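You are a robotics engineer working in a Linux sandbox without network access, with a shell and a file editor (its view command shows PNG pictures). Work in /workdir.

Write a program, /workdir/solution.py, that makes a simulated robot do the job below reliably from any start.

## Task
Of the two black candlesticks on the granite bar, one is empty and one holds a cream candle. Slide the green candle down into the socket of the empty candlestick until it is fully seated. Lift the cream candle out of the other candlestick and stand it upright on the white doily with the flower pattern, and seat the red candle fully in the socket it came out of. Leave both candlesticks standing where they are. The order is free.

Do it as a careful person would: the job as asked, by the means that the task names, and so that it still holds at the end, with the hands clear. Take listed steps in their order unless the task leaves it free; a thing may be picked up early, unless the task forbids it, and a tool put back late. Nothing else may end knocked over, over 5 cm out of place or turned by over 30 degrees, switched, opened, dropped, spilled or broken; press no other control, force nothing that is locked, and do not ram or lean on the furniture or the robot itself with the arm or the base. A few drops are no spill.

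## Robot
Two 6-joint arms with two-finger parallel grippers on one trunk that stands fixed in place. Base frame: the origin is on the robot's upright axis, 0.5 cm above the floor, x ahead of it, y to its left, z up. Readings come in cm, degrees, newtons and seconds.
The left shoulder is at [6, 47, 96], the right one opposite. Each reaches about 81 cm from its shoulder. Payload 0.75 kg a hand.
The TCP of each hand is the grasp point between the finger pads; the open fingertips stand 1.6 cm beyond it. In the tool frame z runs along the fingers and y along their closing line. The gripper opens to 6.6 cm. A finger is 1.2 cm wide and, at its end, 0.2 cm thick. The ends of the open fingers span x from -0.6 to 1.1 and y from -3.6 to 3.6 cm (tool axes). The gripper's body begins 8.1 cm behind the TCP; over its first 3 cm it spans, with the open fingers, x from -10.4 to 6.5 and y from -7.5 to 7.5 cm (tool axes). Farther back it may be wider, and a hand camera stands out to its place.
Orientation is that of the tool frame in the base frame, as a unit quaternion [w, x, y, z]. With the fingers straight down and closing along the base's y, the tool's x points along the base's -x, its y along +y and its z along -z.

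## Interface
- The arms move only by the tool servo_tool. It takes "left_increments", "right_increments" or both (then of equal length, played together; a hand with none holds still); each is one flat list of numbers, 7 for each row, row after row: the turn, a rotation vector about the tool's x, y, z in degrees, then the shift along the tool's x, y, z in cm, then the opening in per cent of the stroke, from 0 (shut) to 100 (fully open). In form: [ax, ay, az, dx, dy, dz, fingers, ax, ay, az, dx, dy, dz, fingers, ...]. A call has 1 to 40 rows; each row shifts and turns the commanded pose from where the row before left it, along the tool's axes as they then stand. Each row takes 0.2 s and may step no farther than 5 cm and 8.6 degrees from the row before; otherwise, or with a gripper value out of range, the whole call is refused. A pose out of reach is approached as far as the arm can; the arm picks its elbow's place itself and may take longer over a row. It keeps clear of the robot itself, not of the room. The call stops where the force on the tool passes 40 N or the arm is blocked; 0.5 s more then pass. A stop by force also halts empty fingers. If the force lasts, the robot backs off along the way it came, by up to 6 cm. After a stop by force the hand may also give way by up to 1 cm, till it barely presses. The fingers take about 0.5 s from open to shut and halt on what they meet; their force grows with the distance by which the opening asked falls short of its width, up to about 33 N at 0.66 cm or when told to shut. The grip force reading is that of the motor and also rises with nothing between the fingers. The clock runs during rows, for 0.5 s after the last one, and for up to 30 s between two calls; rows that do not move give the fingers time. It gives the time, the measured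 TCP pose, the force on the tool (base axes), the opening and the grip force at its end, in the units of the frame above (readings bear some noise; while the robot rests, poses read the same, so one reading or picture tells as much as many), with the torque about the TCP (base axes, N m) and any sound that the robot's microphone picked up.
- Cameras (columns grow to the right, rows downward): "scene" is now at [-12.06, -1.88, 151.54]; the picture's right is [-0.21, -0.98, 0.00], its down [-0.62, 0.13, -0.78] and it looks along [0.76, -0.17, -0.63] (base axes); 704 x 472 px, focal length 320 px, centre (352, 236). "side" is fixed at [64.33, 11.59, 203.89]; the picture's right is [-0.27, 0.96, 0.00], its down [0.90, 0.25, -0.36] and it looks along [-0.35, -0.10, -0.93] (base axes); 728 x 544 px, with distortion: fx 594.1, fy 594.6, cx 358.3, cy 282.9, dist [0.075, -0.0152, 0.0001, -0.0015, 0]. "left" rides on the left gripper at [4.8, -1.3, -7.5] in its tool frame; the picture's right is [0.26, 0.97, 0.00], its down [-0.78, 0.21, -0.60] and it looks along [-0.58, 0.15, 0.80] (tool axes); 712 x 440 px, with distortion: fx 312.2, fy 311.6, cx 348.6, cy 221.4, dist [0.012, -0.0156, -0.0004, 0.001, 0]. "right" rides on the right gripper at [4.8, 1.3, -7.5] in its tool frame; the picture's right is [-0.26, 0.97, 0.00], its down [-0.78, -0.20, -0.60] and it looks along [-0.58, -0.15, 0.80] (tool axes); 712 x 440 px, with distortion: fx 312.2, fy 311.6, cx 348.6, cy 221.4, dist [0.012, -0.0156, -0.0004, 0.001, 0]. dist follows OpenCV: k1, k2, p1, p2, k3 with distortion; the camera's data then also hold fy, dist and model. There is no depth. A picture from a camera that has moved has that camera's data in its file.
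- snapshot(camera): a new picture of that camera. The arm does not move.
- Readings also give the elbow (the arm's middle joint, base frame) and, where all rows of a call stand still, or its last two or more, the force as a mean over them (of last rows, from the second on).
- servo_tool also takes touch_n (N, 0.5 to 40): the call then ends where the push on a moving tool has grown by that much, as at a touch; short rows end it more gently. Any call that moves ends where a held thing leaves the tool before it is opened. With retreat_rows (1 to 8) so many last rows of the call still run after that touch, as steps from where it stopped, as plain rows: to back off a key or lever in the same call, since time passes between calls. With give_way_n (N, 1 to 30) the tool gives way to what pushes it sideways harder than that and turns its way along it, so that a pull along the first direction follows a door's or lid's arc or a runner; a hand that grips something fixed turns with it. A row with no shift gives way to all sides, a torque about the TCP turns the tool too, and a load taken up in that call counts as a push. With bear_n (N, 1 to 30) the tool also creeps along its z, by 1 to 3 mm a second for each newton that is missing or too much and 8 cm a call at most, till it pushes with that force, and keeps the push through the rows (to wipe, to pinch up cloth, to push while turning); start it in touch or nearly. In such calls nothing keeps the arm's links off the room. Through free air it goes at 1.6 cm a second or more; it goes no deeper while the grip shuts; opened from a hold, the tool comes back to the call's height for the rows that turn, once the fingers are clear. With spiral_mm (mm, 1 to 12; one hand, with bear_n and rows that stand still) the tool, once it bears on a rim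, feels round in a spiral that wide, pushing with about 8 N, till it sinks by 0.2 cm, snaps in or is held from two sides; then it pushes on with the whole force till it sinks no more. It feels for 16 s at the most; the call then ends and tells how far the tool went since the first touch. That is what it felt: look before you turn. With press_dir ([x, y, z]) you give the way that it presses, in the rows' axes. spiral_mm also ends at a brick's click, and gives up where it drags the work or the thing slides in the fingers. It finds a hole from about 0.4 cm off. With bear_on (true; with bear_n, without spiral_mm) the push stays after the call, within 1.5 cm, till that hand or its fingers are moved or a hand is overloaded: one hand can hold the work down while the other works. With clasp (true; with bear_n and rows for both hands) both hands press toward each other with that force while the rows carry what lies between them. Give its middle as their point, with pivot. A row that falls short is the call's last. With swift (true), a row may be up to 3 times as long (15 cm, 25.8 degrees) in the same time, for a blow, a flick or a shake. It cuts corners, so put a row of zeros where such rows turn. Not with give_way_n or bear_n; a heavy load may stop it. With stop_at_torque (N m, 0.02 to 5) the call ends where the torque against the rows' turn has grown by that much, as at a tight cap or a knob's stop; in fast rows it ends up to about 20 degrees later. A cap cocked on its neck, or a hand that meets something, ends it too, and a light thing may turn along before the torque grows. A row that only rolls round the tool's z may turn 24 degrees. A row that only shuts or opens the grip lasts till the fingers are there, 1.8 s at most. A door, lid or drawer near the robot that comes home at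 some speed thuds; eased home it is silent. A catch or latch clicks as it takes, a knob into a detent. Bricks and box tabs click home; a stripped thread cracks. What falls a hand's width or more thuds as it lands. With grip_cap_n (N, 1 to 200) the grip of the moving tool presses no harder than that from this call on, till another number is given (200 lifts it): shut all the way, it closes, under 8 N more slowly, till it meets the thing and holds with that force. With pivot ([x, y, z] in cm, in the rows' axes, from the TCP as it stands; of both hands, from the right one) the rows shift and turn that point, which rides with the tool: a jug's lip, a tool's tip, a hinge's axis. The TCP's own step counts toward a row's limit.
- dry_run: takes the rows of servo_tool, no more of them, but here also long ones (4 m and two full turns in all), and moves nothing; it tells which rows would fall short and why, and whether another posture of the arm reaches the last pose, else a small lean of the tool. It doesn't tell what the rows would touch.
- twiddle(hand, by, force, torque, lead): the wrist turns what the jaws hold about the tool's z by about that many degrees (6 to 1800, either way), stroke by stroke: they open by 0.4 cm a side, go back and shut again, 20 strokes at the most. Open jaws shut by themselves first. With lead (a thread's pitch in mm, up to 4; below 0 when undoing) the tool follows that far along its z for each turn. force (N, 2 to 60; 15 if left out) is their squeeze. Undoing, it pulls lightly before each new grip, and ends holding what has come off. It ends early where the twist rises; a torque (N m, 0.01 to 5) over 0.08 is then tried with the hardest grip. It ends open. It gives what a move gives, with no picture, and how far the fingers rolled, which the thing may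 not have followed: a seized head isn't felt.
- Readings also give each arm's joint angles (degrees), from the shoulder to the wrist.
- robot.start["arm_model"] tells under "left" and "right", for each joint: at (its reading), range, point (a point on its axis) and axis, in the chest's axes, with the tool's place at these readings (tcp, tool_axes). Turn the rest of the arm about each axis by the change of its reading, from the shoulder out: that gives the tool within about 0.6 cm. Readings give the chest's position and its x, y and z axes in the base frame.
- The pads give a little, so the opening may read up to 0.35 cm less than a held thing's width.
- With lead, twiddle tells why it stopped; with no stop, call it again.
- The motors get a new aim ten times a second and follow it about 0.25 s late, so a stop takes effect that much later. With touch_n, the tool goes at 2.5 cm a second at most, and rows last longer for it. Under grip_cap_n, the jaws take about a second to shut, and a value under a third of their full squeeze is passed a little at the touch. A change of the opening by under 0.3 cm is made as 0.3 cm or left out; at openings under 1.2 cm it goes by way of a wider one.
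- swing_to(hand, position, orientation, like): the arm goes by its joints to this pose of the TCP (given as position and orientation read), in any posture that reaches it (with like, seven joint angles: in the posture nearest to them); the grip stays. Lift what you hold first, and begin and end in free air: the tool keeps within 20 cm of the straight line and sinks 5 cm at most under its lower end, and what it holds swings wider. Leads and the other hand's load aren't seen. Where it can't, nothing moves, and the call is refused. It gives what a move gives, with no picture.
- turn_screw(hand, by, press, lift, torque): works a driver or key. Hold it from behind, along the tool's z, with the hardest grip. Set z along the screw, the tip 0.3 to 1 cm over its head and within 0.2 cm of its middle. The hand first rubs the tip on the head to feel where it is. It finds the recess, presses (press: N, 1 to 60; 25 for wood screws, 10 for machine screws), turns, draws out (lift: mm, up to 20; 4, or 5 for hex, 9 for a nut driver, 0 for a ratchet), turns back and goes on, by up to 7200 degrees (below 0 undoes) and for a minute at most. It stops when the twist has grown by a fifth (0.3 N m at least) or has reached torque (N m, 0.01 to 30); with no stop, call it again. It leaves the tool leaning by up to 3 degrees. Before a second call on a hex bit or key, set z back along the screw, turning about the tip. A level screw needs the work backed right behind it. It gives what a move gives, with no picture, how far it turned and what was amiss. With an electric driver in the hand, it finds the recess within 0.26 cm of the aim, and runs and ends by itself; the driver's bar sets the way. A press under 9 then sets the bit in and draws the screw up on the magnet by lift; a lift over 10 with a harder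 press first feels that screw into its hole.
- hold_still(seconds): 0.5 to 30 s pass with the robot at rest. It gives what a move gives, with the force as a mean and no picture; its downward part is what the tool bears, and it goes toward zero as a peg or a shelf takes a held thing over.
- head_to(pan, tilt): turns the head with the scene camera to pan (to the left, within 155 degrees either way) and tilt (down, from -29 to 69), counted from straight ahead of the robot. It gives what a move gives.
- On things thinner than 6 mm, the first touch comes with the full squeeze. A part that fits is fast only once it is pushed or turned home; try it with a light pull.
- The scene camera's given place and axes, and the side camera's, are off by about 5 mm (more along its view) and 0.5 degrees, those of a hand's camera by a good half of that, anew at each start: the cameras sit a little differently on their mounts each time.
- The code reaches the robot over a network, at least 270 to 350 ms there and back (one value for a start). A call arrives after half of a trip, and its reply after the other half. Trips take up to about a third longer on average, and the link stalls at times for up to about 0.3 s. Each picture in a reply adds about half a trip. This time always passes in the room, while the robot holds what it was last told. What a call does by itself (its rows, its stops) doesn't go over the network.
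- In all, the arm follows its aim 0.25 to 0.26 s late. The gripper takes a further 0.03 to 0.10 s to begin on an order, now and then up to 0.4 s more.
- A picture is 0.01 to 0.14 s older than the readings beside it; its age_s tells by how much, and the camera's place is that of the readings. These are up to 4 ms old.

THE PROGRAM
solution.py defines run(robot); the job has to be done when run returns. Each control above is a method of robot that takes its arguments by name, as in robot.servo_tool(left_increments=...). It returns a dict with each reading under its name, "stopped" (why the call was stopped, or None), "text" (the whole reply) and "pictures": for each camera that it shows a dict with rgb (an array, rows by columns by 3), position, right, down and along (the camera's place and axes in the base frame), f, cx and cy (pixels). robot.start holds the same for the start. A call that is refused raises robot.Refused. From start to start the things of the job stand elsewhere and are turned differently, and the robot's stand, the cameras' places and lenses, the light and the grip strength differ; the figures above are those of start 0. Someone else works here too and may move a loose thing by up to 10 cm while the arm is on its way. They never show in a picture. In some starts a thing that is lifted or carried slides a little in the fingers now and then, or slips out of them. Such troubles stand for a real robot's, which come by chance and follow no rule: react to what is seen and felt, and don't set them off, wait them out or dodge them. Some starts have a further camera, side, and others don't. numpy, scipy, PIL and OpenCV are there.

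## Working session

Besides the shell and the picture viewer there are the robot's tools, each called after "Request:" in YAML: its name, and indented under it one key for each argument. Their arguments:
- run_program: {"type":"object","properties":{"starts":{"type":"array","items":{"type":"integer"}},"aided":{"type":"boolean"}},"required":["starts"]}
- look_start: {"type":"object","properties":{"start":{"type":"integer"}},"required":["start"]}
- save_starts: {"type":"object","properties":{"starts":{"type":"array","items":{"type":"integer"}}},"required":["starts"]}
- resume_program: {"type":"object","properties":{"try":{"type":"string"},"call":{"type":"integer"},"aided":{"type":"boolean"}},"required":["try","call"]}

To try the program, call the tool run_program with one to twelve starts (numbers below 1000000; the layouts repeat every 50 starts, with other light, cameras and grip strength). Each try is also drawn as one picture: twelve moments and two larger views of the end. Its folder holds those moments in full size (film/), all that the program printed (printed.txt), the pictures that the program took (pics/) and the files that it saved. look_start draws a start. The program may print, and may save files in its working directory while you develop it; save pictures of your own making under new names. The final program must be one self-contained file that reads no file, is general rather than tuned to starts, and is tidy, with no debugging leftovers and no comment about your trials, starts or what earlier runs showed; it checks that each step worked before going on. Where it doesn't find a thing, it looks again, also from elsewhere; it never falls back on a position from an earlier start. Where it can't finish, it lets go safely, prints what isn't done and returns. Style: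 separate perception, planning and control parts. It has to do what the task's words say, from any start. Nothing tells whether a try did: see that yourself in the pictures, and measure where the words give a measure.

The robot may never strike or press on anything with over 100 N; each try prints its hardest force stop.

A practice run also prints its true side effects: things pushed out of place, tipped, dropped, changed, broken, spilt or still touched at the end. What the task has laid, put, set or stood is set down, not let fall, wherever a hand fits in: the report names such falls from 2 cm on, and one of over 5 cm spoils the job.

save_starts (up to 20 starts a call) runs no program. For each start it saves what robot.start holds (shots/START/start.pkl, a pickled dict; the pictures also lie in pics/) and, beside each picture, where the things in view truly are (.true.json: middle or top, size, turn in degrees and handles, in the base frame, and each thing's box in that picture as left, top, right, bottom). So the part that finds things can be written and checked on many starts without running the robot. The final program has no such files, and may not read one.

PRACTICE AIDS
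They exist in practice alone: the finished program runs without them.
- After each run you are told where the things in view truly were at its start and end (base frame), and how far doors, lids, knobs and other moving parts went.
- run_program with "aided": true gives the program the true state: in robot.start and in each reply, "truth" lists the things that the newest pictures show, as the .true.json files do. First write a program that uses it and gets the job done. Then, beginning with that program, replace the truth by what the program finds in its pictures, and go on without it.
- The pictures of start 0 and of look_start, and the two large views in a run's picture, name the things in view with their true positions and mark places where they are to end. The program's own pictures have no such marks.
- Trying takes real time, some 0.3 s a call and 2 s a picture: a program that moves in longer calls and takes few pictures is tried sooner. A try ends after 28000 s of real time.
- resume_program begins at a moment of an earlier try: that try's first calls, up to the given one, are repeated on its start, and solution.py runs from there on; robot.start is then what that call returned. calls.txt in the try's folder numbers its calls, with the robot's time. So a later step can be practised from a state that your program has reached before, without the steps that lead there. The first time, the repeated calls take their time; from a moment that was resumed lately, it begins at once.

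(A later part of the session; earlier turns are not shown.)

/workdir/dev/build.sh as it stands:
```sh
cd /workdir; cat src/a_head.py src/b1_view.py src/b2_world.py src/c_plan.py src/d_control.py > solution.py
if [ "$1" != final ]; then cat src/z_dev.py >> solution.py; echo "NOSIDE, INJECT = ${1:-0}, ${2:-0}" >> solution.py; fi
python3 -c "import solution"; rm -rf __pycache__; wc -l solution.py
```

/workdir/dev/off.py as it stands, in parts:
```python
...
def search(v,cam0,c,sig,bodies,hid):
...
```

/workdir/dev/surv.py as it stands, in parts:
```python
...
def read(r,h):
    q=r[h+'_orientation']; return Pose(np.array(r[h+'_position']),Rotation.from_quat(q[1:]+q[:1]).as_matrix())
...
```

```bash
cd /workdir && python3 - <<'E'
import glob,re,numpy as np,collections
rows=[]
for f in sorted(glob.glob('runs/*/dev.txt')):
    cur=None
    for l in open(f).read().split('\n')+['PLAN end end']:
        if l.startswith('PLAN'):
            if cur and 'w' in cur: rows.append(cur)
            t=l.split(); m=re.search(r'\[\s*(\S+)\s+(\S+)\s*\]',l)
            cur=dict(f=f.split('/')[1],c=t[1],s=t[2],pitch=m and m.group(2),head=m and m.group(1),held=[],ev='')
        elif cur is None: continue
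        elif 'grip True' in l and 'w' not in cur: cur['w']=float(l.split()[2])
        elif l.strip().startswith('held'):
            cur['held'].append(float(re.search(r'\[(.*?)\]',l).group(1).split()[2]))
        elif 'INJECTED' in l: cur['ev']+=' inj'
        elif 'Setback' in l and ('left the' in l): cur['ev']+=' LOST@%d'%len(cur['held'])
        elif 'slipping' in l: cur['ev']+=' slipping'
print(collections.Counter((r['c'],r['s']) for r in rows))
for r in rows:
    h=r['held']
    if ('inj' not in r['ev'] and r['ev']) or (h and max(h)-min(h)>0.3) or (h and h[0]>4.15): print(r['f'],r['c'],r['s'],r['head'],r['pitch'],r['w'],h[:5],r['ev'])
for c in ('cream','green','red'):
    w=np.array([r['w'] for r in rows if r['c']==c]); print(c,np.percentile(w,[5,25,50,75,95]))
E
grep -l "left the" runs/*/printed.txt | while read f; do echo $f $(grep -c "left the" $f) $(grep -h "left the" $f | sed 's/.*row \([0-9]*\) (\([a-z]*\).*/\1\2/' | tr '\n' ' '); done; ls runs | wc -l
```

```text
Counter({('green', 'left'): 82, ('cream', 'right'): 81, ('red', 'right'): 68, ('red', 'left'): 19, ('green', 'right'): 18, ('cream', 'left'): 8})
010_start9 cream right 59. 42. 5.27 [4.31, 4.05] 
012_start0 cream right 48. 42. 5.15 []  LOST@0
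012_start0 cream right 48. 42. 5.26 []  LOST@0
012_start15 green right 30. 26. 5.21 [3.76, 4.18, 4.5, 4.49] 
012_start15 green right -12. 26. 5.12 [5.0, 5.02, 5.02, 5.05] 
012_start15 green right -12. 26. 5.21 [3.74, 4.17, 4.19, 4.18] 
012_start15 green right 72. 26. 5.21 [6.03] 
012_start29 green left -66. 46. 5.26 []  LOST@0
012_start29 green left -66. 46. 5.26 [4.05, 4.37, 4.43, 4.45, 4.44] 
012_start29 red right 54. 50. 5.24 [3.76, 4.16, 4.22, 4.24] 
013_start11 red right 42. 50. 5.24 [3.88, 4.14, 4.17, 4.19] 
013_start15 cream right 54. 50. 5.25 []  LOST@0
014_start11 cream right 32. 48. 5.19 []  LOST@0
014_start13 cream right 48. 58. 5.25 [3.58, 3.89, 3.9] 
014_start15 green right -6. 26. 5.21 [4.46]  LOST@1
014_start16 cream right 66. 50. 5.28 [3.47, 3.77, 3.8] 
014_start16 green left -96. 42. 5.24 [3.6]  LOST@1
014_start16 green left -96. 38. 5.24 [3.92, 4.56, 4.56, 4.56, 4.58] 
015_start18 cream right 54. 46. 5.24 [3.69]  LOST@1
015_start18 green left -12. 30. 5.22 [3.79]  LOST@1
015_start18 red right 12. 50. 5.24 [3.72]  LOST@1
015_start19 cream right 42. 42. 5.28 [3.55]  LOST@1
015_start19 green left -12. 26. 5.17 [3.7]  LOST@1
015_start20 cream right 54. 38. 5.24 [4.93]  LOST@1
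015_start20 green left -72. 34. 5.21 [3.73]  LOST@1
015_start20 red right 6. 38. 5.15 [3.83]  LOST@1
015_start21 green left -30. 38. 5.24 [3.7]  LOST@1
015_start21 red right 54. 46. 5.24 [3.62]  LOST@1
016_start21 green left -30. 38. 5.24 [3.69]  LOST@1
016_start21 red right 54. 46. 5.24 [3.66]  LOST@1
016_start22 cream right 36. 42. 5.26 [3.66]  LOST@1
016_start22 green left -36. 34. 5.11 [4.47]  LOST@1
016_start22 red right 54. 46. 5.26 [3.65, 3.88, 3.9, 3.91, 4.23] 
016_start23 cream right 48. 42. 5.24 [3.69]  LOST@1
016_start23 cream right -136. 132. 5.24 [3.65, 4.03, 4.18] 
016_start23 red right 54. 46. 5.25 [3.69]  LOST@1
016_start24 cream right 60. 26. 5.1 [3.56]  LOST@1
016_start24 green left -36. 46. 5.22 [3.67]  LOST@1
017_start22 green left -36. 38. 5.03 [3.71, 3.71, 3.72]  LOST@3
017_start22 green left -63. 22. 5.26 [3.65, 4.18, 4.26] 
017_start22 red right 54. 46. 5.26 [3.72, 3.7, 3.7]  LOST@3
017_start25 green left -84. 46. 5.19 [3.53, 3.54, 3.53]  LOST@3
017_start25 red right 60. 34. 5.24 [3.6, 3.61, 3.64]  LOST@3
017_start26 green left -36. 46. 5.26 [3.75, 3.77, 3.76]  LOST@3
017_start26 red right 60. 46. 5.29 [3.68, 3.68, 3.68]  LOST@3
017_start28 green left -0. 42. 5.22 [3.74, 3.75, 3.78]  LOST@3
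017_start28 red right 12. 42. 5.16 [3.71, 3.72, 3.74]  LOST@3
018_start30 cream right 54. 46. 5.22 []  LOST@0
018_start30 cream right 54. 46. 5.22 [3.64]  LOST@1
018_start32 cream right 54. 46. 5.25 [3.74]  LOST@1
018_start32 cream right -88. 132. 5.25 [3.62, 3.96, 4.1] 
018_start33 green left -78. 42. 5.26 [6.05, 6.31, 6.36, 6.26, 6.87] 
018_start35 cream right 48. 46. 5.25 []  LOST@0
030_start47 green left -42. 38. 5.22 [3.82, 4.07, 4.1, 4.13, 4.19] 
030_start47 red right 54. 50. 5.24 []  LOST@0
031_start152 green left -30. 42. 5.22 [3.62, 3.85, 3.92, 3.9, 3.93] 
031_start7301 cream left -0. 42. 5.25 [3.68, 4.01, 4.07] 
031_start7301 red left 54. 42. 5.25 [3.76, 4.38, 4.38, 4.38, 4.38] 
032_start301 cream right 6. 58. 5.28 [4.42, 4.4, 4.4] 
032_start47 red right 54. 50. 5.24 [3.67, 3.94, 4.0, 4.07, 4.08] 
033_start151 cream left -0. 38. 5.25 [3.53]  LOST@1
033_start151 red left 54. 42. 5.25 [3.5]  LOST@1
033_start151 red left 60. 46. 5.22 [3.66, 3.96, 3.99, 4.0, 4.0] 
033_start152 green left -30. 42. 5.22 [3.74]  LOST@1
033_start152 red left 42. 30. 5.19 []  LOST@0
033_start152 red left 48. 30. 5.13 [3.87]  LOST@1
033_start3001 cream right -0. 58. 5.28 [3.74]  LOST@1
033_start3001 green right -84. 26. 5.2 [3.84]  LOST@1
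033_start7301 cream left -0. 42. 5.25 [4.41]  LOST@1
033_start7301 cream left -0. 38. 5.21 [4.57, 4.55, 4.48] 
033_start7301 green left -42. 46. 5.25 [3.72]  LOST@1
033_start7301 green left -0. 42. 5.25 []  LOST@0
033_start7301 red left 54. 42. 5.25 []  LOST@0
033_start7301 red left 60. 46. 5.25 [3.72, 4.07, 4.11, 4.12, 4.12] 
036_start117 cream right 48. 26. 4.98 [3.76]  LOST@1
036_start117 red right 66. 26. 5.09 [3.68]  LOST@1
036_start124 green left -30. 46. 5.19 [3.59]  LOST@1
036_start124 red left -6. 30. 5.1 [3.66]  LOST@1
036_start133 cream right 48. 38. 5.26 [3.59]  LOST@1
036_start133 green left -42. 38. 5.22 [3.61]  LOST@1
036_start133 green left -30. 38. 5.22 [3.71, 4.19, 4.18, 4.18, 4.18] 
036_start133 red right 54. 46. 5.24 [4.2, 4.2, 4.5, 4.54, 4.55] 
036_start133 cream right 120. 26. 5.17 [5.81, 5.82, 5.81] 
036_start145 cream right 60. 58. 5.25 [3.55]  LOST@1
036_start145 red right 60. 46. 5.28 [3.6]  LOST@1
038_start311819 green left -84. 26. 5.15 []  LOST@0
038_start311819 green left -84. 26. 5.21 []  LOST@0
038_start311819 green left -84. 26. 5.15 [5.01]  slipping
038_start311819 green left -18. 26. 5.24 [3.69, 3.69, 3.68, 3.69, 3.72] 
038_start45200 green left -24. 38. 5.23 [4.54]  slipping
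038_start45200 green left -24. 38. 5.21 []  LOST@0
038_start615795 cream right 60. 50. 5.24 [3.7, 3.9, 4.12] 
038_start615795 green left -42. 46. 5.24 [3.75, 4.23, 4.29, 4.3, 4.3] 
cream [5.15 5.21 5.24 5.25 5.28]
green [5.0685 5.15   5.21   5.24   5.26  ]
red [5.153 5.23  5.24  5.25  5.29 ]
runs/004_start0/printed.txt 2 9left 23right
runs/009_start0/printed.txt 1 8right
runs/012_start0/printed.txt 2 5right 4right
runs/012_start15/printed.txt 1 9right
runs/012_start29/printed.txt 1 5left
runs/013_start15/printed.txt 1 6right
runs/014_start11/printed.txt 2 25right 6right
runs/014_start15/printed.txt 1 7right
runs/014_start16/printed.txt 1 5left
runs/015_start18/printed.txt 3 [22] Setback: the candle left the fingers 8left [130] Setback: the candle left the fingers
runs/015_start19/printed.txt 2 [20] Setback: the candle left the fingers [74] Setback: the candle left the fingers
runs/015_start20/printed.txt 3 6right [72] Setback: the candle left the fingers [129] Setback: the candle left the fingers
runs/015_start21/printed.txt 2 [50] Setback: the candle left the fingers [107] Setback: the candle left the fingers
runs/016_start21/printed.txt 2 [50] Setback: the candle left the fingers [107] Setback: the candle left the fingers
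runs/016_start22/printed.txt 2 6right [100] Setback: the candle left the fingers
runs/016_start23/printed.txt 2 [21] Setback: the candle left the fingers [139] Setback: the candle left the fingers
runs/016_start24/printed.txt 2 [22] Setback: the candle left the fingers [102] Setback: the candle left the fingers
runs/017_start22/printed.txt 2 [57] Setback: the candle left the fingers [149] Setback: the candle left the fingers
runs/017_start25/printed.txt 2 [56] Setback: the candle left the fingers [121] Setback: the candle left the fingers
runs/017_start26/printed.txt 2 [57] Setback: the candle left the fingers [119] Setback: the candle left the fingers
runs/017_start28/printed.txt 2 [58] Setback: the candle left the fingers [149] Setback: the candle left the fingers
runs/018_start30/printed.txt 2 6right 5right
runs/018_start32/printed.txt 1 5right
runs/018_start35/printed.txt 1 5right
runs/021_start79/printed.txt 1 5left
runs/023_start107210/printed.txt 1 5right
runs/023_start218361/printed.txt 1 6right
runs/023_start29553/printed.txt 1 6right
runs/030_start47/printed.txt 1 6right
runs/033_start151/printed.txt 2 [19] Setback: the candle left the fingers [79] Setback: the candle left the fingers
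runs/033_start152/printed.txt 3 [50] Setback: the candle left the fingers 6left [124] Setback: the candle left the fingers
runs/033_start3001/printed.txt 2 [16] Setback: the candle left the fingers [68] Setback: the candle left the fingers
runs/033_start7301/printed.txt 4 [19] Setback: the candle left the fingers [96] Setback: the candle left the fingers 5left 5left
runs/034_start199006/printed.txt 3 5left 8left 6right
runs/034_start849146/printed.txt 1 4left
runs/034_start961585/printed.txt 1 5right
runs/034_start971124/printed.txt 2 6right 6right
runs/035_start615795/printed.txt 1 10left
runs/036_start117/printed.txt 2 [21] Setback: the candle left the fingers [80] Setback: the candle left the fingers
runs/036_start124/printed.txt 2 [54] Setback: the candle left the fingers [109] Setback: the candle left the fingers
runs/036_start133/printed.txt 2 [21] Setback: the candle left the fingers [43] Setback: the candle left the fingers
runs/036_start145/printed.txt 2 [21] Setback: the candle left the fingers [109] Setback: the candle left the fingers
runs/037_start103022/printed.txt 1 6left
runs/037_start311819/printed.txt 1 5right
runs/038_start311819/printed.txt 2 6left 6left
runs/038_start45200/printed.txt 1 6left
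144
```

```bash
cd /workdir && bash dev/build.sh final && mkdir -p old/v8 && cp -r src solution.py old/v8/ && md5sum solution.py && tail -5 solution.py; for s in 345807 701190 944794 291895 713679 224376 714397 836388 990642 352791 386393 45986; do ls -d runs/*_start$s 2>/dev/null; done
```

```text
1526 solution.py
414fac8d02eb18b89bd8a67900c2f8d3  solution.py
        print("Not done:", "; ".join(undone) or "the hands aren't back at rest")


def run(robot):
    Job(robot).run()
```

Request:
run_program:
  starts: [345807,701190,944794,291895,713679,224376,714397,836388,990642,352791,386393,45986]

```text
start 345807: the program ran to its end; ended at 207 s after 109 calls; force stops 0; side effects: none; picture: runs/039_start345807/film.png
truly, at the start (base frame, cm): votive candle middle [29.0, 7.1, 90.1], turned 92.0 degrees; candlestick socket top [56.1, 19.2, 112.5], turned -90.0 degrees; votive candle middle [37.5, -1.8, 115.3], turned 51.0 degrees; lace doily middle [65.6, -12.2, 87.4], its own corners [[41.2, -9.2, 87.4], [69.3, -35.1, 87.5], [88.9, -15.3, 87.4], [60.9, 10.6, 87.4]], 100% lying open; votive candle middle [51.0, -12.6, 90.1], turned -47.0 degrees; candlestick socket top [37.5, -1.8, 112.5], turned 51.0 degrees; freezer door middle [46.5, -74.1, 139.0], turned to 0.0 degrees (shut 0.0, open 110.0); candlestick middle [56.1, 19.2, 100.6], turned -90.0 degrees
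truly, at the end (base frame, cm): votive candle middle [56.1, 19.3, 115.3], turned 100.0 degrees; candlestick socket top [56.1, 19.2, 112.5], turned -90.0 degrees; votive candle middle [69.1, -14.6, 90.1], turned 38.0 degrees; lace doily middle [65.6, -12.2, 87.4], its own corners [[41.2, -9.2, 87.4], [69.3, -35.1, 87.5], [88.9, -15.3, 87.4], [60.9, 10.6, 87.4]], 100% lying open; votive candle middle [37.5, -1.9, 115.3], turned -52.0 degrees; candlestick socket top [37.5, -1.8, 112.5], turned 51.0 degrees; flower magnet middle [44.5, -71.9, 117.4], turned -137.0 degrees; freezer door middle [46.5, -74.1, 139.0], turned to 0.0 degrees (shut 0.0, open 110.0); candlestick middle [56.1, 19.2, 100.6], turned -90.0 degrees
truly, parts that move: freezer door turns from 0 (shut) to 110 (open) degrees: 0 at the start, 0 to 0 on the way, 0 at the end
Done: the green and red candles are seated and the cream one stands on the doily.

start 701190: the program ran to its end; ended at 251 s after 131 calls; force stops 0; side effects: none; picture: runs/039_start701190/film.png
truly, at the start (base frame, cm): votive candle middle [32.3, -2.6, 90.5], turned -46.0 degrees; candlestick socket top [40.2, 5.8, 112.9], turned 108.0 degrees; votive candle middle [40.8, -9.0, 115.7], turned -50.0 degrees; lace doily middle [65.9, -20.0, 87.8], its own corners [[41.7, -15.9, 87.8], [68.4, -43.1, 87.9], [89.0, -24.2, 87.8], [62.3, 3.0, 87.8]], 100% lying open; votive candle middle [51.3, -19.7, 90.6], turned -50.0 degrees; candlestick socket top [40.8, -9.0, 112.9], turned -50.0 degrees; flower magnet middle [42.0, -78.6, 117.8], turned -140.0 degrees; village magnet middle [54.1, -68.3, 128.1], turned -140.0 degrees; flower magnet middle [42.2, -78.4, 123.6], turned -140.0 degrees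; village magnet middle [60.2, -63.1, 123.3], turned -140.0 degrees; round magnet middle [47.8, -73.3, 133.7], turned -140.0 degrees; village magnet middle [53.3, -68.9, 135.2], turned -140.0 degrees; village magnet middle [59.1, -63.8, 132.5], turned -140.0 degrees; round magnet middle [36.3, -83.2, 124.2], turned -140.0 degrees; flower magnet middle [41.9, -78.6, 132.6], turned -140.0 degrees; round magnet middle [32.3, -86.6, 119.1], turned -140.0 degrees
truly, at the end (base frame, cm): votive candle middle [40.1, 5.9, 115.7], turned -72.0 degrees; candlestick socket top [40.2, 5.8, 112.9], turned 108.0 degrees; votive candle middle [69.2, -18.3, 90.6], turned -57.0 degrees; lace doily middle [65.9, -20.0, 87.8], its own corners [[41.7, -15.9, 87.8], [68.4, -43.1, 87.9], [89.0, -24.2, 87.8], [62.3, 3.0, 87.8]], 100% lying open; votive candle middle [40.8, -9.1, 115.7], turned -50.0 degrees; candlestick socket top [40.8, -9.0, 112.9], turned -50.0 degrees; village magnet middle [54.1, -68.3, 128.1], turned -140.0 degrees; round magnet middle [47.9, -73.3, 123.0], turned -140.0 degrees; souvenir magnet middle [53.3, -69.0, 118.5], turned -140.0 degrees; village magnet middle [53.3, -68.9, 135.2], turned -140.0 degrees; village magnet middle [59.1, -63.8, 132.5], turned -140.0 degrees; village magnet middle [60.2, -63.1, 123.3], turned -140.0 degrees; flower magnet middle [42.2, -78.4, 123.6], turned -140.0 degrees; flower magnet middle [41.9, -78.6, 132.6], turned -140.0 degrees; flower magnet middle [42.0, -78.6, 117.8], turned -140.0 degrees; village magnet middle [60.7, -62.4, 139.1], turned -140.0 degrees
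Setback: the green candle isn't as planned for
Setback: stopped in row 6 (left hand): the held thing left the tool; the commanded pose is now the measured one
Done: the green and red candles are seated and the cream one stands on the doily.

start 944794: the program ran to its end; ended at 192 s after 104 calls; force stops 0; side effects: none; picture: runs/039_start944794/film.png
truly, at the start (base frame, cm): votive candle middle [37.8, 6.5, 89.5], turned 10.0 degrees; candlestick socket top [53.4, 15.7, 111.8], turned -94.0 degrees; votive candle middle [33.6, -9.3, 114.7], turned 44.0 degrees; lace doily middle [66.1, -19.6, 86.8], its own corners [[41.9, -15.8, 86.8], [69.0, -42.7, 86.9], [89.3, -23.6, 86.8], [62.2, 3.3, 86.8]], 100% lying open; votive candle middle [51.5, -19.5, 89.5], turned -49.0 degrees; candlestick socket top [33.6, -9.3, 111.8], turned 44.0 degrees; souvenir magnet middle [54.2, -68.7, 117.5], turned -139.0 degrees; village magnet middle [55.0, -68.0, 127.1], turned -139.0 degrees; village magnet middle [61.0, -62.7, 122.2], turned -139.0 degrees; village magnet middle [54.2, -68.7, 134.1], turned -139.0 degrees; village magnet middle [59.9, -63.5, 131.4], turned -139.0 degrees; village magnet middle [61.5, -62.1, 138.0], turned -139.0 degrees; candlestick middle [33.6, -9.3, 100.0], turned 44.0 degrees; candlestick middle [53.4, 15.7, 100.0], turned -94.0 degrees; freezer door middle [44.9, -80.8, 138.4], turned to 0.0 degrees (shut 0.0, open 110.0)
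truly, at the end (base frame, cm): votive candle middle [53.3, 15.8, 114.7], turned 53.0 degrees; candlestick socket top [53.4, 15.7, 111.9], turned -94.0 degrees; votive candle middle [66.1, -19.2, 89.5], turned 26.0 degrees; lace doily middle [66.1, -19.6, 86.8], its own corners [[41.9, -15.8, 86.8], [69.0, -42.7, 86.9], [89.3, -23.6, 86.8], [62.2, 3.3, 86.8]], 100% lying open; votive candle middle [33.6, -9.5, 114.7], turned -47.0 degrees; candlestick socket top [33.6, -9.3, 111.9], turned 44.0 degrees; village magnet middle [55.0, -68.0, 127.1], turned -139.0 degrees; village magnet middle [54.2, -68.7, 134.1], turned -139.0 degrees; souvenir magnet middle [54.2, -68.7, 117.5], turned -139.0 degrees; village magnet middle [59.9, -63.5, 131.4], turned -139.0 degrees; village magnet middle [61.0, -62.7, 122.2], turned -139.0 degrees; village magnet middle [61.5, -62.1, 138.0], turned -139.0 degrees; candlestick middle [33.6, -9.3, 100.0], turned 44.0 degrees; flower magnet middle [43.0, -78.5, 116.7], turned -139.0 degrees; flower magnet middle [53.6, -69.0, 144.5], turned -139.0 degrees; candlestick middle [53.4, 15.7, 100.0], turned -94.0 degrees
truly, parts that move: freezer door turns from 0 (shut) to 110 (open) degrees: 0 at the start, 0 to 0 on the way, 0 at the end
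Done: the green and red candles are seated and the cream one stands on the doily.

start 291895: the program ran to its end; ended at 192 s after 104 calls; force stops 0; side effects: none; picture: runs/039_start291895/film.png
truly, at the start (base frame, cm): votive candle middle [25.4, -0.7, 90.0], turned -52.0 degrees; candlestick socket top [37.7, 4.6, 112.4], turned -32.0 degrees; votive candle middle [29.8, -10.1, 115.2], turned -77.0 degrees; lace doily middle [60.5, -22.1, 87.3], its own corners [[36.5, -17.3, 87.3], [62.4, -45.3, 87.4], [83.5, -27.1, 87.3], [57.6, 0.9, 87.3]], 100% lying open; votive candle middle [45.9, -21.4, 90.0], turned -51.0 degrees; candlestick socket top [29.8, -10.1, 112.4], turned -77.0 degrees; village magnet middle [53.6, -65.0, 122.7], turned -141.0 degrees; lid middle [69.1, -46.4, 121.1], turned -91.0 degrees; candlestick middle [29.8, -10.1, 100.5], turned -77.0 degrees; water bottle middle [69.1, -46.4, 104.4], turned -91.0 degrees; lid middle [70.4, -60.8, 116.6], turned -51.0 degrees; freezer door middle [36.7, -82.4, 138.9], turned to 0.0 degrees (shut 0.0, open 110.0)
truly, at the end (base frame, cm): votive candle middle [37.6, 4.6, 115.2], turned -64.0 degrees; candlestick socket top [37.7, 4.6, 112.4], turned -32.0 degrees; votive candle middle [61.4, -21.3, 90.0], turned -99.0 degrees; lace doily middle [60.5, -22.1, 87.3], its own corners [[36.5, -17.3, 87.3], [62.4, -45.3, 87.4], [83.5, -27.1, 87.3], [57.6, 0.9, 87.3]], 100% lying open; votive candle middle [29.8, -10.2, 115.2], turned -45.0 degrees; candlestick socket top [29.8, -10.1, 112.4], turned -77.0 degrees; village magnet middle [52.4, -65.7, 131.9], turned -141.0 degrees; village magnet middle [53.6, -65.0, 122.7], turned -141.0 degrees; village magnet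 middle [54.1, -64.4, 138.5], turned -141.0 degrees; candlestick middle [29.8, -10.1, 100.5], turned -77.0 degrees; flower magnet middle [52.1, -66.2, 146.3], turned -141.0 degrees; lid middle [69.1, -46.4, 121.1], turned -91.0 degrees; candlestick middle [37.7, 4.6, 100.5], turned -32.0 degrees
truly, parts that move: freezer door turns from 0 (shut) to 110 (open) degrees: 0 at the start, 0 to 0 on the way, 0 at the end
Done: the green and red candles are seated and the cream one stands on the doily.

start 713679: the program ran to its end; ended at 253 s after 132 calls; force stops 0; side effects: none; picture: runs/039_start713679/film.png
truly, at the start (base frame, cm): votive candle middle [39.8, -0.2, 90.0], turned -134.0 degrees; candlestick socket top [48.9, 10.0, 112.4], turned 148.0 degrees; votive candle middle [33.8, -6.4, 115.2], turned -134.0 degrees; lace doily middle [63.2, -17.2, 87.3], its own corners [[38.8, -15.9, 87.3], [68.5, -39.9, 87.4], [86.7, -18.8, 87.3], [57.0, 5.1, 87.3]], 100% lying open; votive candle middle [48.7, -18.7, 90.1], turned -43.0 degrees; candlestick socket top [33.8, -6.4, 112.4], turned -134.0 degrees; souvenir magnet middle [56.4, -67.3, 118.0], turned -133.0 degrees; flower magnet middle [46.3, -78.2, 117.3], turned -133.0 degrees; village magnet middle [57.1, -66.6, 127.6], turned -133.0 degrees; village magnet middle [62.6, -60.7, 122.8], turned -133.0 degrees; round magnet middle [51.5, -72.3, 133.1], turned -133.0 degrees; village magnet middle [56.5, -67.3, 134.7], turned -133.0 degrees; village magnet middle [61.6, -61.6, 132.0], turned -133.0 degrees; village magnet middle [63.0, -60.0, 138.6], turned -133.0 degrees; candlestick middle [33.8, -6.4, 100.6], turned -134.0 degrees; flower magnet middle [55.9,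 -67.7, 145.0], turned -133.0 degrees
truly, at the end (base frame, cm): votive candle middle [48.8, 10.1, 115.2], turned -114.0 degrees; candlestick socket top [48.9, 10.0, 112.4], turned 148.0 degrees; votive candle middle [64.4, -16.7, 90.1], turned -141.0 degrees; lace doily middle [63.2, -17.2, 87.3], its own corners [[38.8, -15.9, 87.3], [68.5, -39.9, 87.4], [86.7, -18.8, 87.3], [57.0, 5.1, 87.3]], 100% lying open; votive candle middle [33.7, -6.5, 115.2], turned -44.0 degrees; candlestick socket top [33.8, -6.4, 112.4], turned -134.0 degrees; village magnet middle [57.1, -66.6, 127.6], turned -133.0 degrees; souvenir magnet middle [56.4, -67.3, 118.0], turned -133.0 degrees; village magnet middle [61.6, -61.6, 132.0], turned -133.0 degrees; village magnet middle [56.5, -67.3, 134.7], turned -133.0 degrees; village magnet middle [62.6, -60.7, 122.8], turned -133.0 degrees; candlestick middle [33.8, -6.4, 100.6], turned -134.0 degrees; village magnet middle [63.0, -60.0, 138.6], turned -133.0 degrees; flower magnet middle [46.5, -78.0, 123.1], turned -133.0 degrees; flower magnet middle [46.3, -78.2, 117.3], turned -133.0 degrees; candlestick middle [48.9, 10.0, 100.6], turned 148.0 degrees
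Setback: stopped in row 5 (right hand): the held thing left the tool; the commanded pose is now the measured one
Done: the green and red candles are seated and the cream one stands on the doily.

start 224376: the program ran to its end; ended at 198 s after 104 calls; force stops 0; side effects: none; picture: runs/039_start224376/film.png
truly, at the start (base frame, cm): votive candle middle [25.3, 9.7, 90.0], turned -8.0 degrees; candlestick socket top [38.7, 19.3, 112.4], turned 117.0 degrees; votive candle middle [34.6, 0.5, 115.2], turned -47.0 degrees; lace doily middle [60.1, -9.5, 87.3], its own corners [[35.8, -6.4, 87.3], [63.5, -32.5, 87.4], [83.3, -12.9, 87.3], [55.6, 13.2, 87.3]], 100% lying open; votive candle middle [45.5, -9.9, 90.1], turned -47.0 degrees; candlestick socket top [34.6, 0.5, 112.4], turned -47.0 degrees; souvenir magnet middle [49.4, -59.0, 118.0], turned -137.0 degrees; flower magnet middle [38.4, -69.0, 117.3], turned -137.0 degrees; flower magnet middle [38.6, -68.8, 123.1], turned -137.0 degrees; village magnet middle [50.1, -58.3, 127.6], turned -137.0 degrees; village magnet middle [56.1, -52.8, 122.8], turned -137.0 degrees; village magnet middle [49.4, -58.9, 134.7], turned -137.0 degrees; village magnet middle [54.9, -53.6, 132.0], turned -137.0 degrees; candlestick middle [38.7, 19.3, 100.6], turned 117.0 degrees; freezer door middle [40.4, -71.3, 139.0], turned to 0.0 degrees (shut 0.0, open 110.0); village magnet middle [56.5, -52.2, 138.6], turned -137.0 degrees
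truly, at the end (base frame, cm): votive candle middle [38.6, 19.5, 115.2], turned -13.0 degrees; candlestick socket top [38.7, 19.3, 112.4], turned 117.0 degrees; votive candle middle [60.5, -9.3, 90.1], turned -36.0 degrees; lace doily middle [60.1, -9.5, 87.3], its own corners [[35.8, -6.4, 87.3], [63.5, -32.5, 87.4], [83.3, -12.9, 87.3], [55.6, 13.2, 87.3]], 100% lying open; votive candle middle [34.6, 0.4, 115.2], turned -53.0 degrees; candlestick socket top [34.6, 0.5, 112.4], turned -47.0 degrees; village magnet middle [50.1, -58.3, 127.6], turned -137.0 degrees; souvenir magnet middle [49.4, -59.0, 118.0], turned -137.0 degrees; village magnet middle [49.4, -58.9, 134.7], turned -137.0 degrees; village magnet middle [54.9, -53.6, 132.0], turned -137.0 degrees; village magnet middle [56.1, -52.8, 122.8], turned -137.0 degrees; flower magnet middle [38.6, -68.8, 123.1], turned -137.0 degrees; candlestick middle [38.7, 19.3, 100.6], turned 117.0 degrees; flower magnet middle [38.4, -69.0, 117.3], turned -137.0 degrees; village magnet middle [56.5, -52.2, 138.6], turned -137.0 degrees; flower magnet middle [54.7, -54.1, 146.3], turned -137.0 degrees
truly, parts that move: freezer door turns from 0 (shut) to 110 (open) degrees: 0 at the start, 0 to 0 on the way, 0 at the end
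Done: the green and red candles are seated and the cream one stands on the doily.

start 714397: the program ran to its end; ended at 252 s after 130 calls; force stops 0; side effects: none; picture: runs/039_start714397/film.png
truly, at the start (base frame, cm): votive candle middle [30.9, 4.4, 90.5], turned -173.0 degrees; candlestick socket top [40.4, 8.8, 112.9], turned -131.0 degrees; votive candle middle [37.4, -9.2, 115.7], turned -47.0 degrees; lace doily middle [62.9, -19.2, 87.8], its own corners [[38.6, -16.1, 87.8], [66.4, -42.2, 87.9], [86.2, -22.5, 87.8], [58.3, 3.6, 87.8]], 100% lying open; votive candle middle [48.3, -19.6, 90.5], turned -47.0 degrees; candlestick socket top [37.4, -9.2, 112.9], turned -47.0 degrees; souvenir magnet middle [52.3, -68.6, 118.5], turned -137.0 degrees; village magnet middle [53.1, -67.9, 128.1], turned -137.0 degrees; village magnet middle [59.0, -62.5, 123.2], turned -137.0 degrees; flower magnet middle [41.4, -78.7, 117.8], turned -137.0 degrees; village magnet middle [57.9, -63.3, 132.4], turned -137.0 degrees; village magnet middle [59.5, -61.8, 139.0], turned -137.0 degrees; candlestick middle [37.4, -9.2, 101.0], turned -47.0 degrees; candlestick middle [40.4, 8.8, 101.0], turned -131.0 degrees; freezer door middle [43.4, -81.0, 139.4], turned to 0.0 degrees (shut 0.0, open 110.0); lid middle [73.2, -42.8, 121.6], turned -87.0 degrees
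truly, at the end (base frame, cm): votive candle middle [40.2, 8.9, 115.7], turned -177.0 degrees; candlestick socket top [40.4, 8.8, 112.9], turned -131.0 degrees; votive candle middle [62.8, -18.5, 90.5], turned -19.0 degrees; lace doily middle [62.9, -19.2, 87.8], its own corners [[38.6, -16.1, 87.8], [66.4, -42.2, 87.9], [86.2, -22.5, 87.8], [58.3, 3.6, 87.8]], 100% lying open; votive candle middle [37.4, -9.3, 115.7], turned 6.0 degrees; candlestick socket top [37.4, -9.2, 112.9], turned -47.0 degrees; village magnet middle [53.1, -67.9, 128.1], turned -137.0 degrees; village magnet middle [59.0, -62.5, 123.2], turned -137.0 degrees; souvenir magnet middle [52.3, -68.6, 118.5], turned -137.0 degrees; village magnet middle [57.9, -63.3, 132.4], turned -137.0 degrees; village magnet middle [52.4, -68.6, 135.1], turned -137.0 degrees; village magnet middle [59.5, -61.8, 139.0], turned -137.0 degrees; candlestick middle [40.4, 8.8, 101.0], turned -131.0 degrees; candlestick middle [37.4, -9.2, 101.0], turned -47.0 degrees; flower magnet middle [57.6, -63.7, 146.8], turned -137.0 degrees
truly, parts that move: freezer door turns from 0 (shut) to 110 (open) degrees: 0 at the start, 0 to 0 on the way, 0 at the end
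Setback: the green candle isn't as planned for
Setback: stopped in row 7 (right hand): the held thing left the tool; the commanded pose is now the measured one
Done: the green and red candles are seated and the cream one stands on the doily.

start 836388: the program ran to its end; ended at 204 s after 109 calls; force stops 0; side effects: none; picture: runs/039_start836388/film.png
truly, at the start (base frame, cm): votive candle middle [36.8, 3.0, 89.3], turned -119.0 degrees; candlestick socket top [48.5, 10.9, 111.7], turned 88.0 degrees; votive candle middle [37.5, -13.4, 114.5], turned -162.0 degrees; lace doily middle [69.5, -20.8, 86.6], its own corners [[45.1, -19.0, 86.6], [74.3, -43.5, 86.7], [92.9, -22.8, 86.6], [63.7, 1.7, 86.6]], 100% lying open; votive candle middle [55.0, -22.0, 89.4], turned -44.0 degrees; candlestick socket top [37.5, -13.4, 111.7], turned -162.0 degrees; candlestick middle [37.5, -13.4, 99.9], turned -162.0 degrees; souvenir magnet middle [61.7, -70.8, 117.3], turned -134.0 degrees; village magnet middle [62.5, -70.0, 126.9], turned -134.0 degrees; village magnet middle [68.1, -64.2, 122.1], turned -134.0 degrees; village magnet middle [61.8, -70.7, 134.0], turned -134.0 degrees; village magnet middle [67.0, -65.1, 131.3], turned -134.0 degrees; candlestick middle [48.5, 10.9, 99.9], turned 88.0 degrees
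truly, at the end (base frame, cm): votive candle middle [48.4, 11.0, 114.5], turned -131.0 degrees; candlestick socket top [48.5, 10.9, 111.7], turned 88.0 degrees; votive candle middle [73.5, -23.5, 89.4], turned -180.0 degrees; lace doily middle [69.5, -20.8, 86.6], its own corners [[45.0, -19.0, 86.6], [74.3, -43.5, 86.7], [92.9, -22.8, 86.6], [63.7, 1.7, 86.6]], 100% lying open; votive candle middle [37.4, -13.6, 114.5], turned -43.0 degrees; candlestick socket top [37.5, -13.4, 111.7], turned -162.0 degrees; candlestick middle [37.5, -13.4, 99.9], turned -162.0 degrees; village magnet middle [62.5, -70.0, 126.9], turned -134.0 degrees; village magnet middle [61.8, -70.7, 134.0], turned -134.0 degrees; candlestick middle [48.5, 10.9, 99.9], turned 88.0 degrees; souvenir magnet middle [61.7, -70.8, 117.3], turned -134.0 degrees; village magnet middle [67.0, -65.1, 131.3], turned -134.0 degrees
Done: the green and red candles are seated and the cream one stands on the doily.

start 990642: the program ran to its end; ended at 368 s after 189 calls; force stops 0; side effects: none; picture: runs/039_start990642/film.png
truly, at the start (base frame, cm): votive candle middle [50.2, 4.0, 88.8], turned -100.0 degrees; candlestick socket top [60.4, -6.5, 111.2], turned -166.0 degrees; votive candle middle [32.2, -9.7, 114.0], turned 3.0 degrees; lace doily middle [49.3, -35.1, 86.1], its own corners [[31.8, -17.9, 86.1], [38.1, -55.5, 86.2], [65.8, -51.8, 86.1], [59.4, -14.2, 86.1]], 100% lying open; votive candle middle [37.4, -26.5, 88.9], turned -85.0 degrees; candlestick socket top [32.2, -9.7, 111.2], turned 3.0 degrees; lid middle [43.1, -60.1, 119.9], turned -125.0 degrees; village magnet middle [20.0, -67.2, 121.6], turned -175.0 degrees; water bottle middle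 [43.1, -60.1, 103.2], turned -125.0 degrees; lid middle [36.3, -72.8, 115.4], turned -85.0 degrees; village magnet middle [18.6, -67.1, 130.8], turned -175.0 degrees; souvenir magnet middle [10.9, -68.0, 116.8], turned -175.0 degrees; lid middle [54.0, -63.1, 118.4], turned -145.0 degrees; village magnet middle [11.9, -67.9, 126.4], turned -175.0 degrees; village magnet middle [20.7, -66.9, 137.4], turned -175.0 degrees; water bottle middle [36.3, -72.8, 101.0], turned -85.0 degrees
truly, at the end (base frame, cm): votive candle middle [60.3, -6.6, 114.0], turned -142.0 degrees; candlestick socket top [60.4, -6.5, 111.2], turned -166.0 degrees; votive candle middle [50.5, -34.8, 88.9], turned -2.0 degrees; lace doily middle [49.3, -35.1, 86.1], its own corners [[31.8, -17.9, 86.1], [38.1, -55.5, 86.2], [65.8, -51.8, 86.1], [59.4, -14.2, 86.1]], 100% lying open; votive candle middle [32.1, -9.8, 114.0], turned -89.0 degrees; candlestick socket top [32.2, -9.8, 111.2], turned 3.0 degrees; lid middle [43.1, -60.1, 119.9], turned -125.0 degrees; village magnet middle [20.0, -67.2, 121.6], turned -175.0 degrees; village magnet middle [18.6, -67.1, 130.8], turned -175.0 degrees; village magnet middle [20.7, -66.9, 137.4], turned -175.0 degrees; souvenir magnet middle [10.9, -68.0, 116.8], turned -175.0 degrees; lid middle [36.3, -72.8, 115.4], turned -85.0 degrees; lid middle [54.0, -63.1, 118.4], turned -145.0 degrees; water bottle middle [43.1, -60.1, 103.2], turned -125.0 degrees; lid middle [55.0, -74.1, 120.4], turned -105.0 degrees; water bottle middle [54.0, -63.1, 102.5], turned -145.0 degrees
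Setback: the green candle isn't as planned for
Setback: stopped in row 7 (right hand): the held thing left the tool; the commanded pose is now the measured one
Setback: the green candle is slipping
Done: the green and red candles are seated and the cream one stands on the doily.

start 352791: the program ran to its end; ended at 221 s after 115 calls; force stops 0; side effects: none; picture: runs/039_start352791/film.png
truly, at the start (base frame, cm): votive candle middle [33.7, 1.5, 89.5], turned 153.0 degrees; candlestick socket top [46.4, 11.8, 111.9], turned 165.0 degrees; votive candle middle [40.8, -8.7, 114.7], turned -55.0 degrees; lace doily middle [67.2, -20.3, 86.8], its own corners [[42.8, -17.8, 86.8], [71.3, -43.2, 86.9], [90.5, -23.0, 86.8], [62.0, 2.3, 86.8]], 100% lying open; votive candle middle [52.6, -21.1, 89.6], turned -46.0 degrees; candlestick socket top [40.8, -8.7, 111.9], turned -55.0 degrees; souvenir magnet middle [57.8, -70.0, 117.5], turned -136.0 degrees; flower magnet middle [47.2, -80.4, 116.8], turned -136.0 degrees; village magnet middle [58.6, -69.3, 127.1], turned -136.0 degrees; village magnet middle [64.4, -63.7, 122.3], turned -136.0 degrees; round magnet middle [52.7, -74.7, 132.6], turned -136.0 degrees; village magnet middle [57.9, -70.0, 134.2], turned -136.0 degrees; village magnet middle [63.3, -64.5, 131.5], turned -136.0 degrees; candlestick middle [46.4, 11.8, 100.1], turned 165.0 degrees; candlestick middle [40.8, -8.7, 100.1], turned -55.0 degrees
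truly, at the end (base frame, cm): votive candle middle [46.4, 11.8, 114.7], turned 96.0 degrees; candlestick socket top [46.4, 11.8, 111.9], turned 165.0 degrees; votive candle middle [70.2, -23.2, 89.6], turned -78.0 degrees; lace doily middle [67.2, -20.3, 86.8], its own corners [[42.8, -17.8, 86.8], [71.3, -43.2, 86.9], [90.5, -23.0, 86.8], [62.0, 2.3, 86.8]], 100% lying open; votive candle middle [40.9, -8.7, 114.7], turned -54.0 degrees; candlestick socket top [40.8, -8.7, 111.9], turned -55.0 degrees; village magnet middle [58.6, -69.3, 127.1], turned -136.0 degrees; candlestick middle [46.4, 11.8, 100.1], turned 165.0 degrees; village magnet middle [57.9, -70.0, 134.2], turned -136.0 degrees; souvenir magnet middle [57.8, -70.0, 117.5], turned -136.0 degrees; village magnet middle [63.3, -64.5, 131.5], turned -136.0 degrees; village magnet middle [64.4, -63.7, 122.3], turned -136.0 degrees; flower magnet middle [47.4, -80.2, 122.6], turned -136.0 degrees; candlestick middle [40.8, -8.7, 100.1], turned -55.0 degrees; flower magnet middle [47.1, -80.4, 131.6], turned -136.0 degrees; village magnet middle [64.8, -63.0, 138.1], turned -136.0 degrees
Setback: the green candle isn't as planned for
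Setback: the red candle stops short of the socket's bottom
Done: the green and red candles are seated and the cream one stands on the doily.

start 386393: the program ran to its end; ended at 223 s after 114 calls; force stops 0; side effects: none; picture: runs/039_start386393/film.png
truly, at the start (base frame, cm): votive candle middle [39.3, 15.3, 89.3], turned 144.0 degrees; candlestick socket top [55.3, 13.7, 111.7], turned -140.0 degrees; votive candle middle [32.6, 7.7, 114.5], turned 37.0 degrees; lace doily middle [63.1, -15.6, 86.6], its own corners [[38.9, -11.9, 86.6], [66.1, -38.6, 86.7], [86.3, -19.4, 86.6], [59.1, 7.3, 86.6]], 100% lying open; votive candle middle [48.5, -15.6, 89.3], turned -49.0 degrees; candlestick socket top [32.6, 7.7, 111.7], turned 37.0 degrees; souvenir magnet middle [51.4, -64.8, 117.3], turned -139.0 degrees; flower magnet middle [40.3, -74.6, 116.6], turned -139.0 degrees; flower magnet middle [40.5, -74.4, 122.4], turned -139.0 degrees; village magnet middle [52.2, -64.1, 126.9], turned -139.0 degrees; village magnet middle [58.3, -58.7, 122.1], turned -139.0 degrees; round magnet middle [46.1, -69.2, 132.4], turned -139.0 degrees; village magnet middle [51.5, -64.7, 134.0], turned -139.0 degrees; flower magnet middle [40.2, -74.7, 131.4], turned -139.0 degrees; round magnet middle [34.7, -79.3, 122.9], turned -139.0 degrees; village magnet middle [57.1, -59.5, 131.3], turned -139.0 degrees
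truly, at the end (base frame, cm): votive candle middle [55.1, 13.8, 114.5], turned 153.0 degrees; candlestick socket top [55.3, 13.7, 111.7], turned -140.0 degrees; votive candle middle [63.3, -16.2, 89.3], turned 43.0 degrees; lace doily middle [63.1, -15.6, 86.6], its own corners [[38.9, -11.9, 86.6], [66.1, -38.6, 86.7], [86.3, -19.4, 86.6], [59.1, 7.3, 86.6]], 100% lying open; votive candle middle [32.5, 7.6, 114.5], turned -43.0 degrees; candlestick socket top [32.6, 7.7, 111.7], turned 37.0 degrees; village magnet middle [52.2, -64.1, 126.9], turned -139.0 degrees; village magnet middle [51.5, -64.7, 134.0], turned -139.0 degrees; souvenir magnet middle [51.4, -64.8, 117.3], turned -139.0 degrees; village magnet middle [57.1, -59.5, 131.3], turned -139.0 degrees; village magnet middle [58.3, -58.7, 122.1], turned -139.0 degrees; flower magnet middle [40.5, -74.4, 122.4], turned -139.0 degrees; flower magnet middle [40.2, -74.7, 131.4], turned -139.0 degrees; village magnet middle [58.7, -58.1, 137.9], turned -139.0 degrees; flower magnet middle [40.3, -74.6, 116.6], turned -139.0 degrees; flower magnet middle [50.9, -65.1, 144.3], turned -139.0 degrees
Setback: the green candle isn't as planned for
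Done: the green and red candles are seated and the cream one stands on the doily.

start 45986: the program ran to its end; ended at 286 s after 152 calls; force stops 0; side effects: none; picture: runs/039_start45986/film.png
truly, at the start (base frame, cm): votive candle middle [44.2, 15.9, 89.0], turned 106.0 degrees; candlestick socket top [58.1, 17.6, 111.4], turned 48.0 degrees; votive candle middle [39.7, -1.2, 114.2], turned 53.0 degrees; lace doily middle [67.8, -14.6, 86.3], its own corners [[43.4, -12.6, 86.3], [72.4, -37.4, 86.4], [91.2, -16.8, 86.3], [62.1, 8.0, 86.3]], 100% lying open; votive candle middle [53.2, -15.7, 89.1], turned -44.0 degrees; candlestick socket top [39.7, -1.2, 111.4], turned 53.0 degrees; souvenir magnet middle [59.6, -64.5, 117.0], turned -134.0 degrees; village magnet middle [60.4, -63.7, 126.6], turned -134.0 degrees; village magnet middle [66.0, -58.0, 121.8], turned -134.0 degrees; village magnet middle [65.0, -58.9, 131.0], turned -134.0 degrees; freezer door middle [51.4, -77.2, 138.0], turned to 0.0 degrees (shut 0.0, open 110.0); village magnet middle [66.5, -57.3, 137.6], turned -134.0 degrees; candlestick middle [58.1, 17.6, 99.6], turned 48.0 degrees
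truly, at the end (base frame, cm): votive candle middle [58.1, 17.7, 114.2], turned 97.0 degrees; candlestick socket top [58.1, 17.6, 111.4], turned 48.0 degrees; votive candle middle [71.3, -17.2, 89.1], turned 40.0 degrees; lace doily middle [67.8, -14.6, 86.3], its own corners [[43.3, -12.6, 86.3], [72.4, -37.4, 86.4], [91.2, -16.8, 86.3], [62.1, 8.0, 86.3]], 100% lying open; votive candle middle [39.7, -1.3, 114.2], turned -48.0 degrees; candlestick socket top [39.7, -1.2, 111.4], turned 53.0 degrees; village magnet middle [60.4, -63.7, 126.6], turned -134.0 degrees; souvenir magnet middle [59.6, -64.5, 117.0], turned -134.0 degrees; flower magnet middle [49.4, -74.9, 122.1], turned -134.0 degrees; flower magnet middle [49.2, -75.2, 131.1], turned -134.0 degrees; village magnet middle [65.0, -58.9, 131.0], turned -134.0 degrees; flower magnet middle [49.2, -75.1, 116.3], turned -134.0 degrees; village magnet middle [66.0, -58.0, 121.8], turned -134.0 degrees; round magnet middle [44.0, -80.2, 122.7], turned -134.0 degrees; village magnet middle [66.5, -57.3, 137.6], turned -134.0 degrees
truly, parts that move: freezer door turns from 0 (shut) to 110 (open) degrees: 0 at the start, 0 to 0 on the way, 0 at the end
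Setback: stopped in row 5 (left hand): the held thing left the tool; the commanded pose is now the measured one
Setback: the red candle stops short of the socket's bottom
Done: the green and red candles are seated and the cream one stands on the doily.
```

```bash
cd /workdir && python3 - <<'E'
import json
json.dump({345807:[(56.1,19.3,115.3),(69.1,-14.6,90.1),(37.5,-1.9,115.3)],701190:[(40.1,5.9,115.7),(69.2,-18.3,90.6),(40.8,-9.1,115.7)],944794:[(53.3,15.8,114.7),(66.1,-19.2,89.5),(33.6,-9.5,114.7)],291895:[(37.6,4.6,115.2),(61.4,-21.3,90.0),(29.8,-10.2,115.2)],713679:[(48.8,10.1,115.2),(64.4,-16.7,90.1),(33.7,-6.5,115.2)],224376:[(38.6,19.5,115.2),(60.5,-9.3,90.1),(34.6,0.4,115.2)],714397:[(40.2,8.9,115.7),(62.8,-18.5,90.5),(37.4,-9.3,115.7)],836388:[(48.4,11.0,114.5),(73.5,-23.5,89.4),(37.4,-13.6,114.5)],990642:[(60.3,-6.6,114.0),(50.5,-34.8,88.9),(32.1,-9.8,114.0)],352791:[(46.4,11.8,114.7),(70.2,-23.2,89.6),(40.9,-8.7,114.7)],386393:[(55.1,13.8,114.5),(63.3,-16.2,89.3),(32.5,7.6,114.5)],45986:[(58.1,17.7,114.2),(71.3,-17.2,89.1),(39.7,-1.3,114.2)]},open('dev/ends_039.json','w'))
E
python3 dev/endcrops.py 039; for s in 701190 713679 714397 990642 45986; do echo $s; grep -v -E "(snapshot|servo_tool)$" runs/039_start$s/calls.txt | head -5; ls runs/039_start$s/pics | grep png | sed 's/.png//' | tr '\n' ' '; echo; done
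```

```text
701190
000_left 000_right 000_scene 000_side 001_scene 002_side 006_right 007_scene 009_right 012_right 015_right 022_right 025_right 026_scene 029_right 043_right 048_left 049_scene 051_left 054_left 056_left 060_left 067_left 074_left 075_scene 076_side 079_left 080_scene 082_left 085_left 088_left 094_left 097_left 098_scene 101_left 103_left 110_left 114_left 118_right 119_scene 121_right 123_right 127_right 132_right 135_right 136_scene 139_right 142_right 149_right 152_right 155_right 156_left 157_scene 158_side 
713679
000_left 000_right 000_scene 000_side 001_scene 002_side 006_right 007_scene 009_right 012_right 015_right 022_right 025_right 026_scene 029_right 041_right 046_left 047_scene 049_left 052_left 057_left 064_left 067_left 068_scene 071_left 075_left 083_left 087_left 091_right 092_scene 094_right 096_right 100_right 106_right 111_right 112_scene 113_side 116_right 117_scene 119_right 121_right 125_right 130_right 133_right 134_scene 137_right 143_right 149_right 153_right 155_right 156_left 157_scene 158_side 
714397
000_left 000_right 000_scene 000_side 001_scene 002_side 006_right 007_scene 009_right 012_right 015_right 022_right 025_right 026_scene 029_right 040_right 045_left 046_scene 048_left 051_left 053_left 057_left 063_left 067_left 068_scene 071_left 076_left 084_left 088_left 092_right 093_scene 095_right 097_right 101_right 107_right 112_right 113_scene 114_side 117_right 118_scene 120_right 122_right 126_right 131_right 134_right 135_scene 138_right 141_right 148_right 151_right 154_right 155_left 156_scene 157_side 
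990642
000_left 000_right 000_scene 000_side 001_scene 002_side 006_right 007_scene 009_right 012_right 015_right 022_right 025_right 026_scene 029_right 038_right 043_left 044_scene 046_left 049_left 051_left 055_left 061_left 064_left 065_scene 068_left 079_left 083_right 084_scene 086_right 088_right 092_right 098_right 103_right 104_scene 105_side 108_right 109_scene 111_right 113_right 117_right 123_right 135_right 136_scene 137_side 140_right 141_scene 143_right 145_right 148_right 154_right 156_right 157_scene 158_side 160_right 161_scene 164_right 167_right 174_right 177_right 179_right 180_scene 182_right 184_right 187_right 193_right 195_right 196_scene 199_right 202_right 208_right 212_right 214_right 215_left 216_scene 217_side 
45986
000_left 000_right 000_scene 000_side 001_scene 002_side 007_right 008_scene 010_right 013_right 018_right 024_right 027_right 028_scene 031_right 043_right 047_left 048_scene 050_left 053_left 058_left 064_left 070_left 071_scene 072_side 075_left 076_scene 078_left 081_left 084_left 090_left 093_left 094_scene 097_left 103_left 110_left 113_left 117_right 118_scene 120_right 122_right 127_right 132_right 135_right 136_scene 139_right 148_right 154_right 158_right 164_right 171_right 174_right 177_right 178_left 179_scene 180_side 
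```

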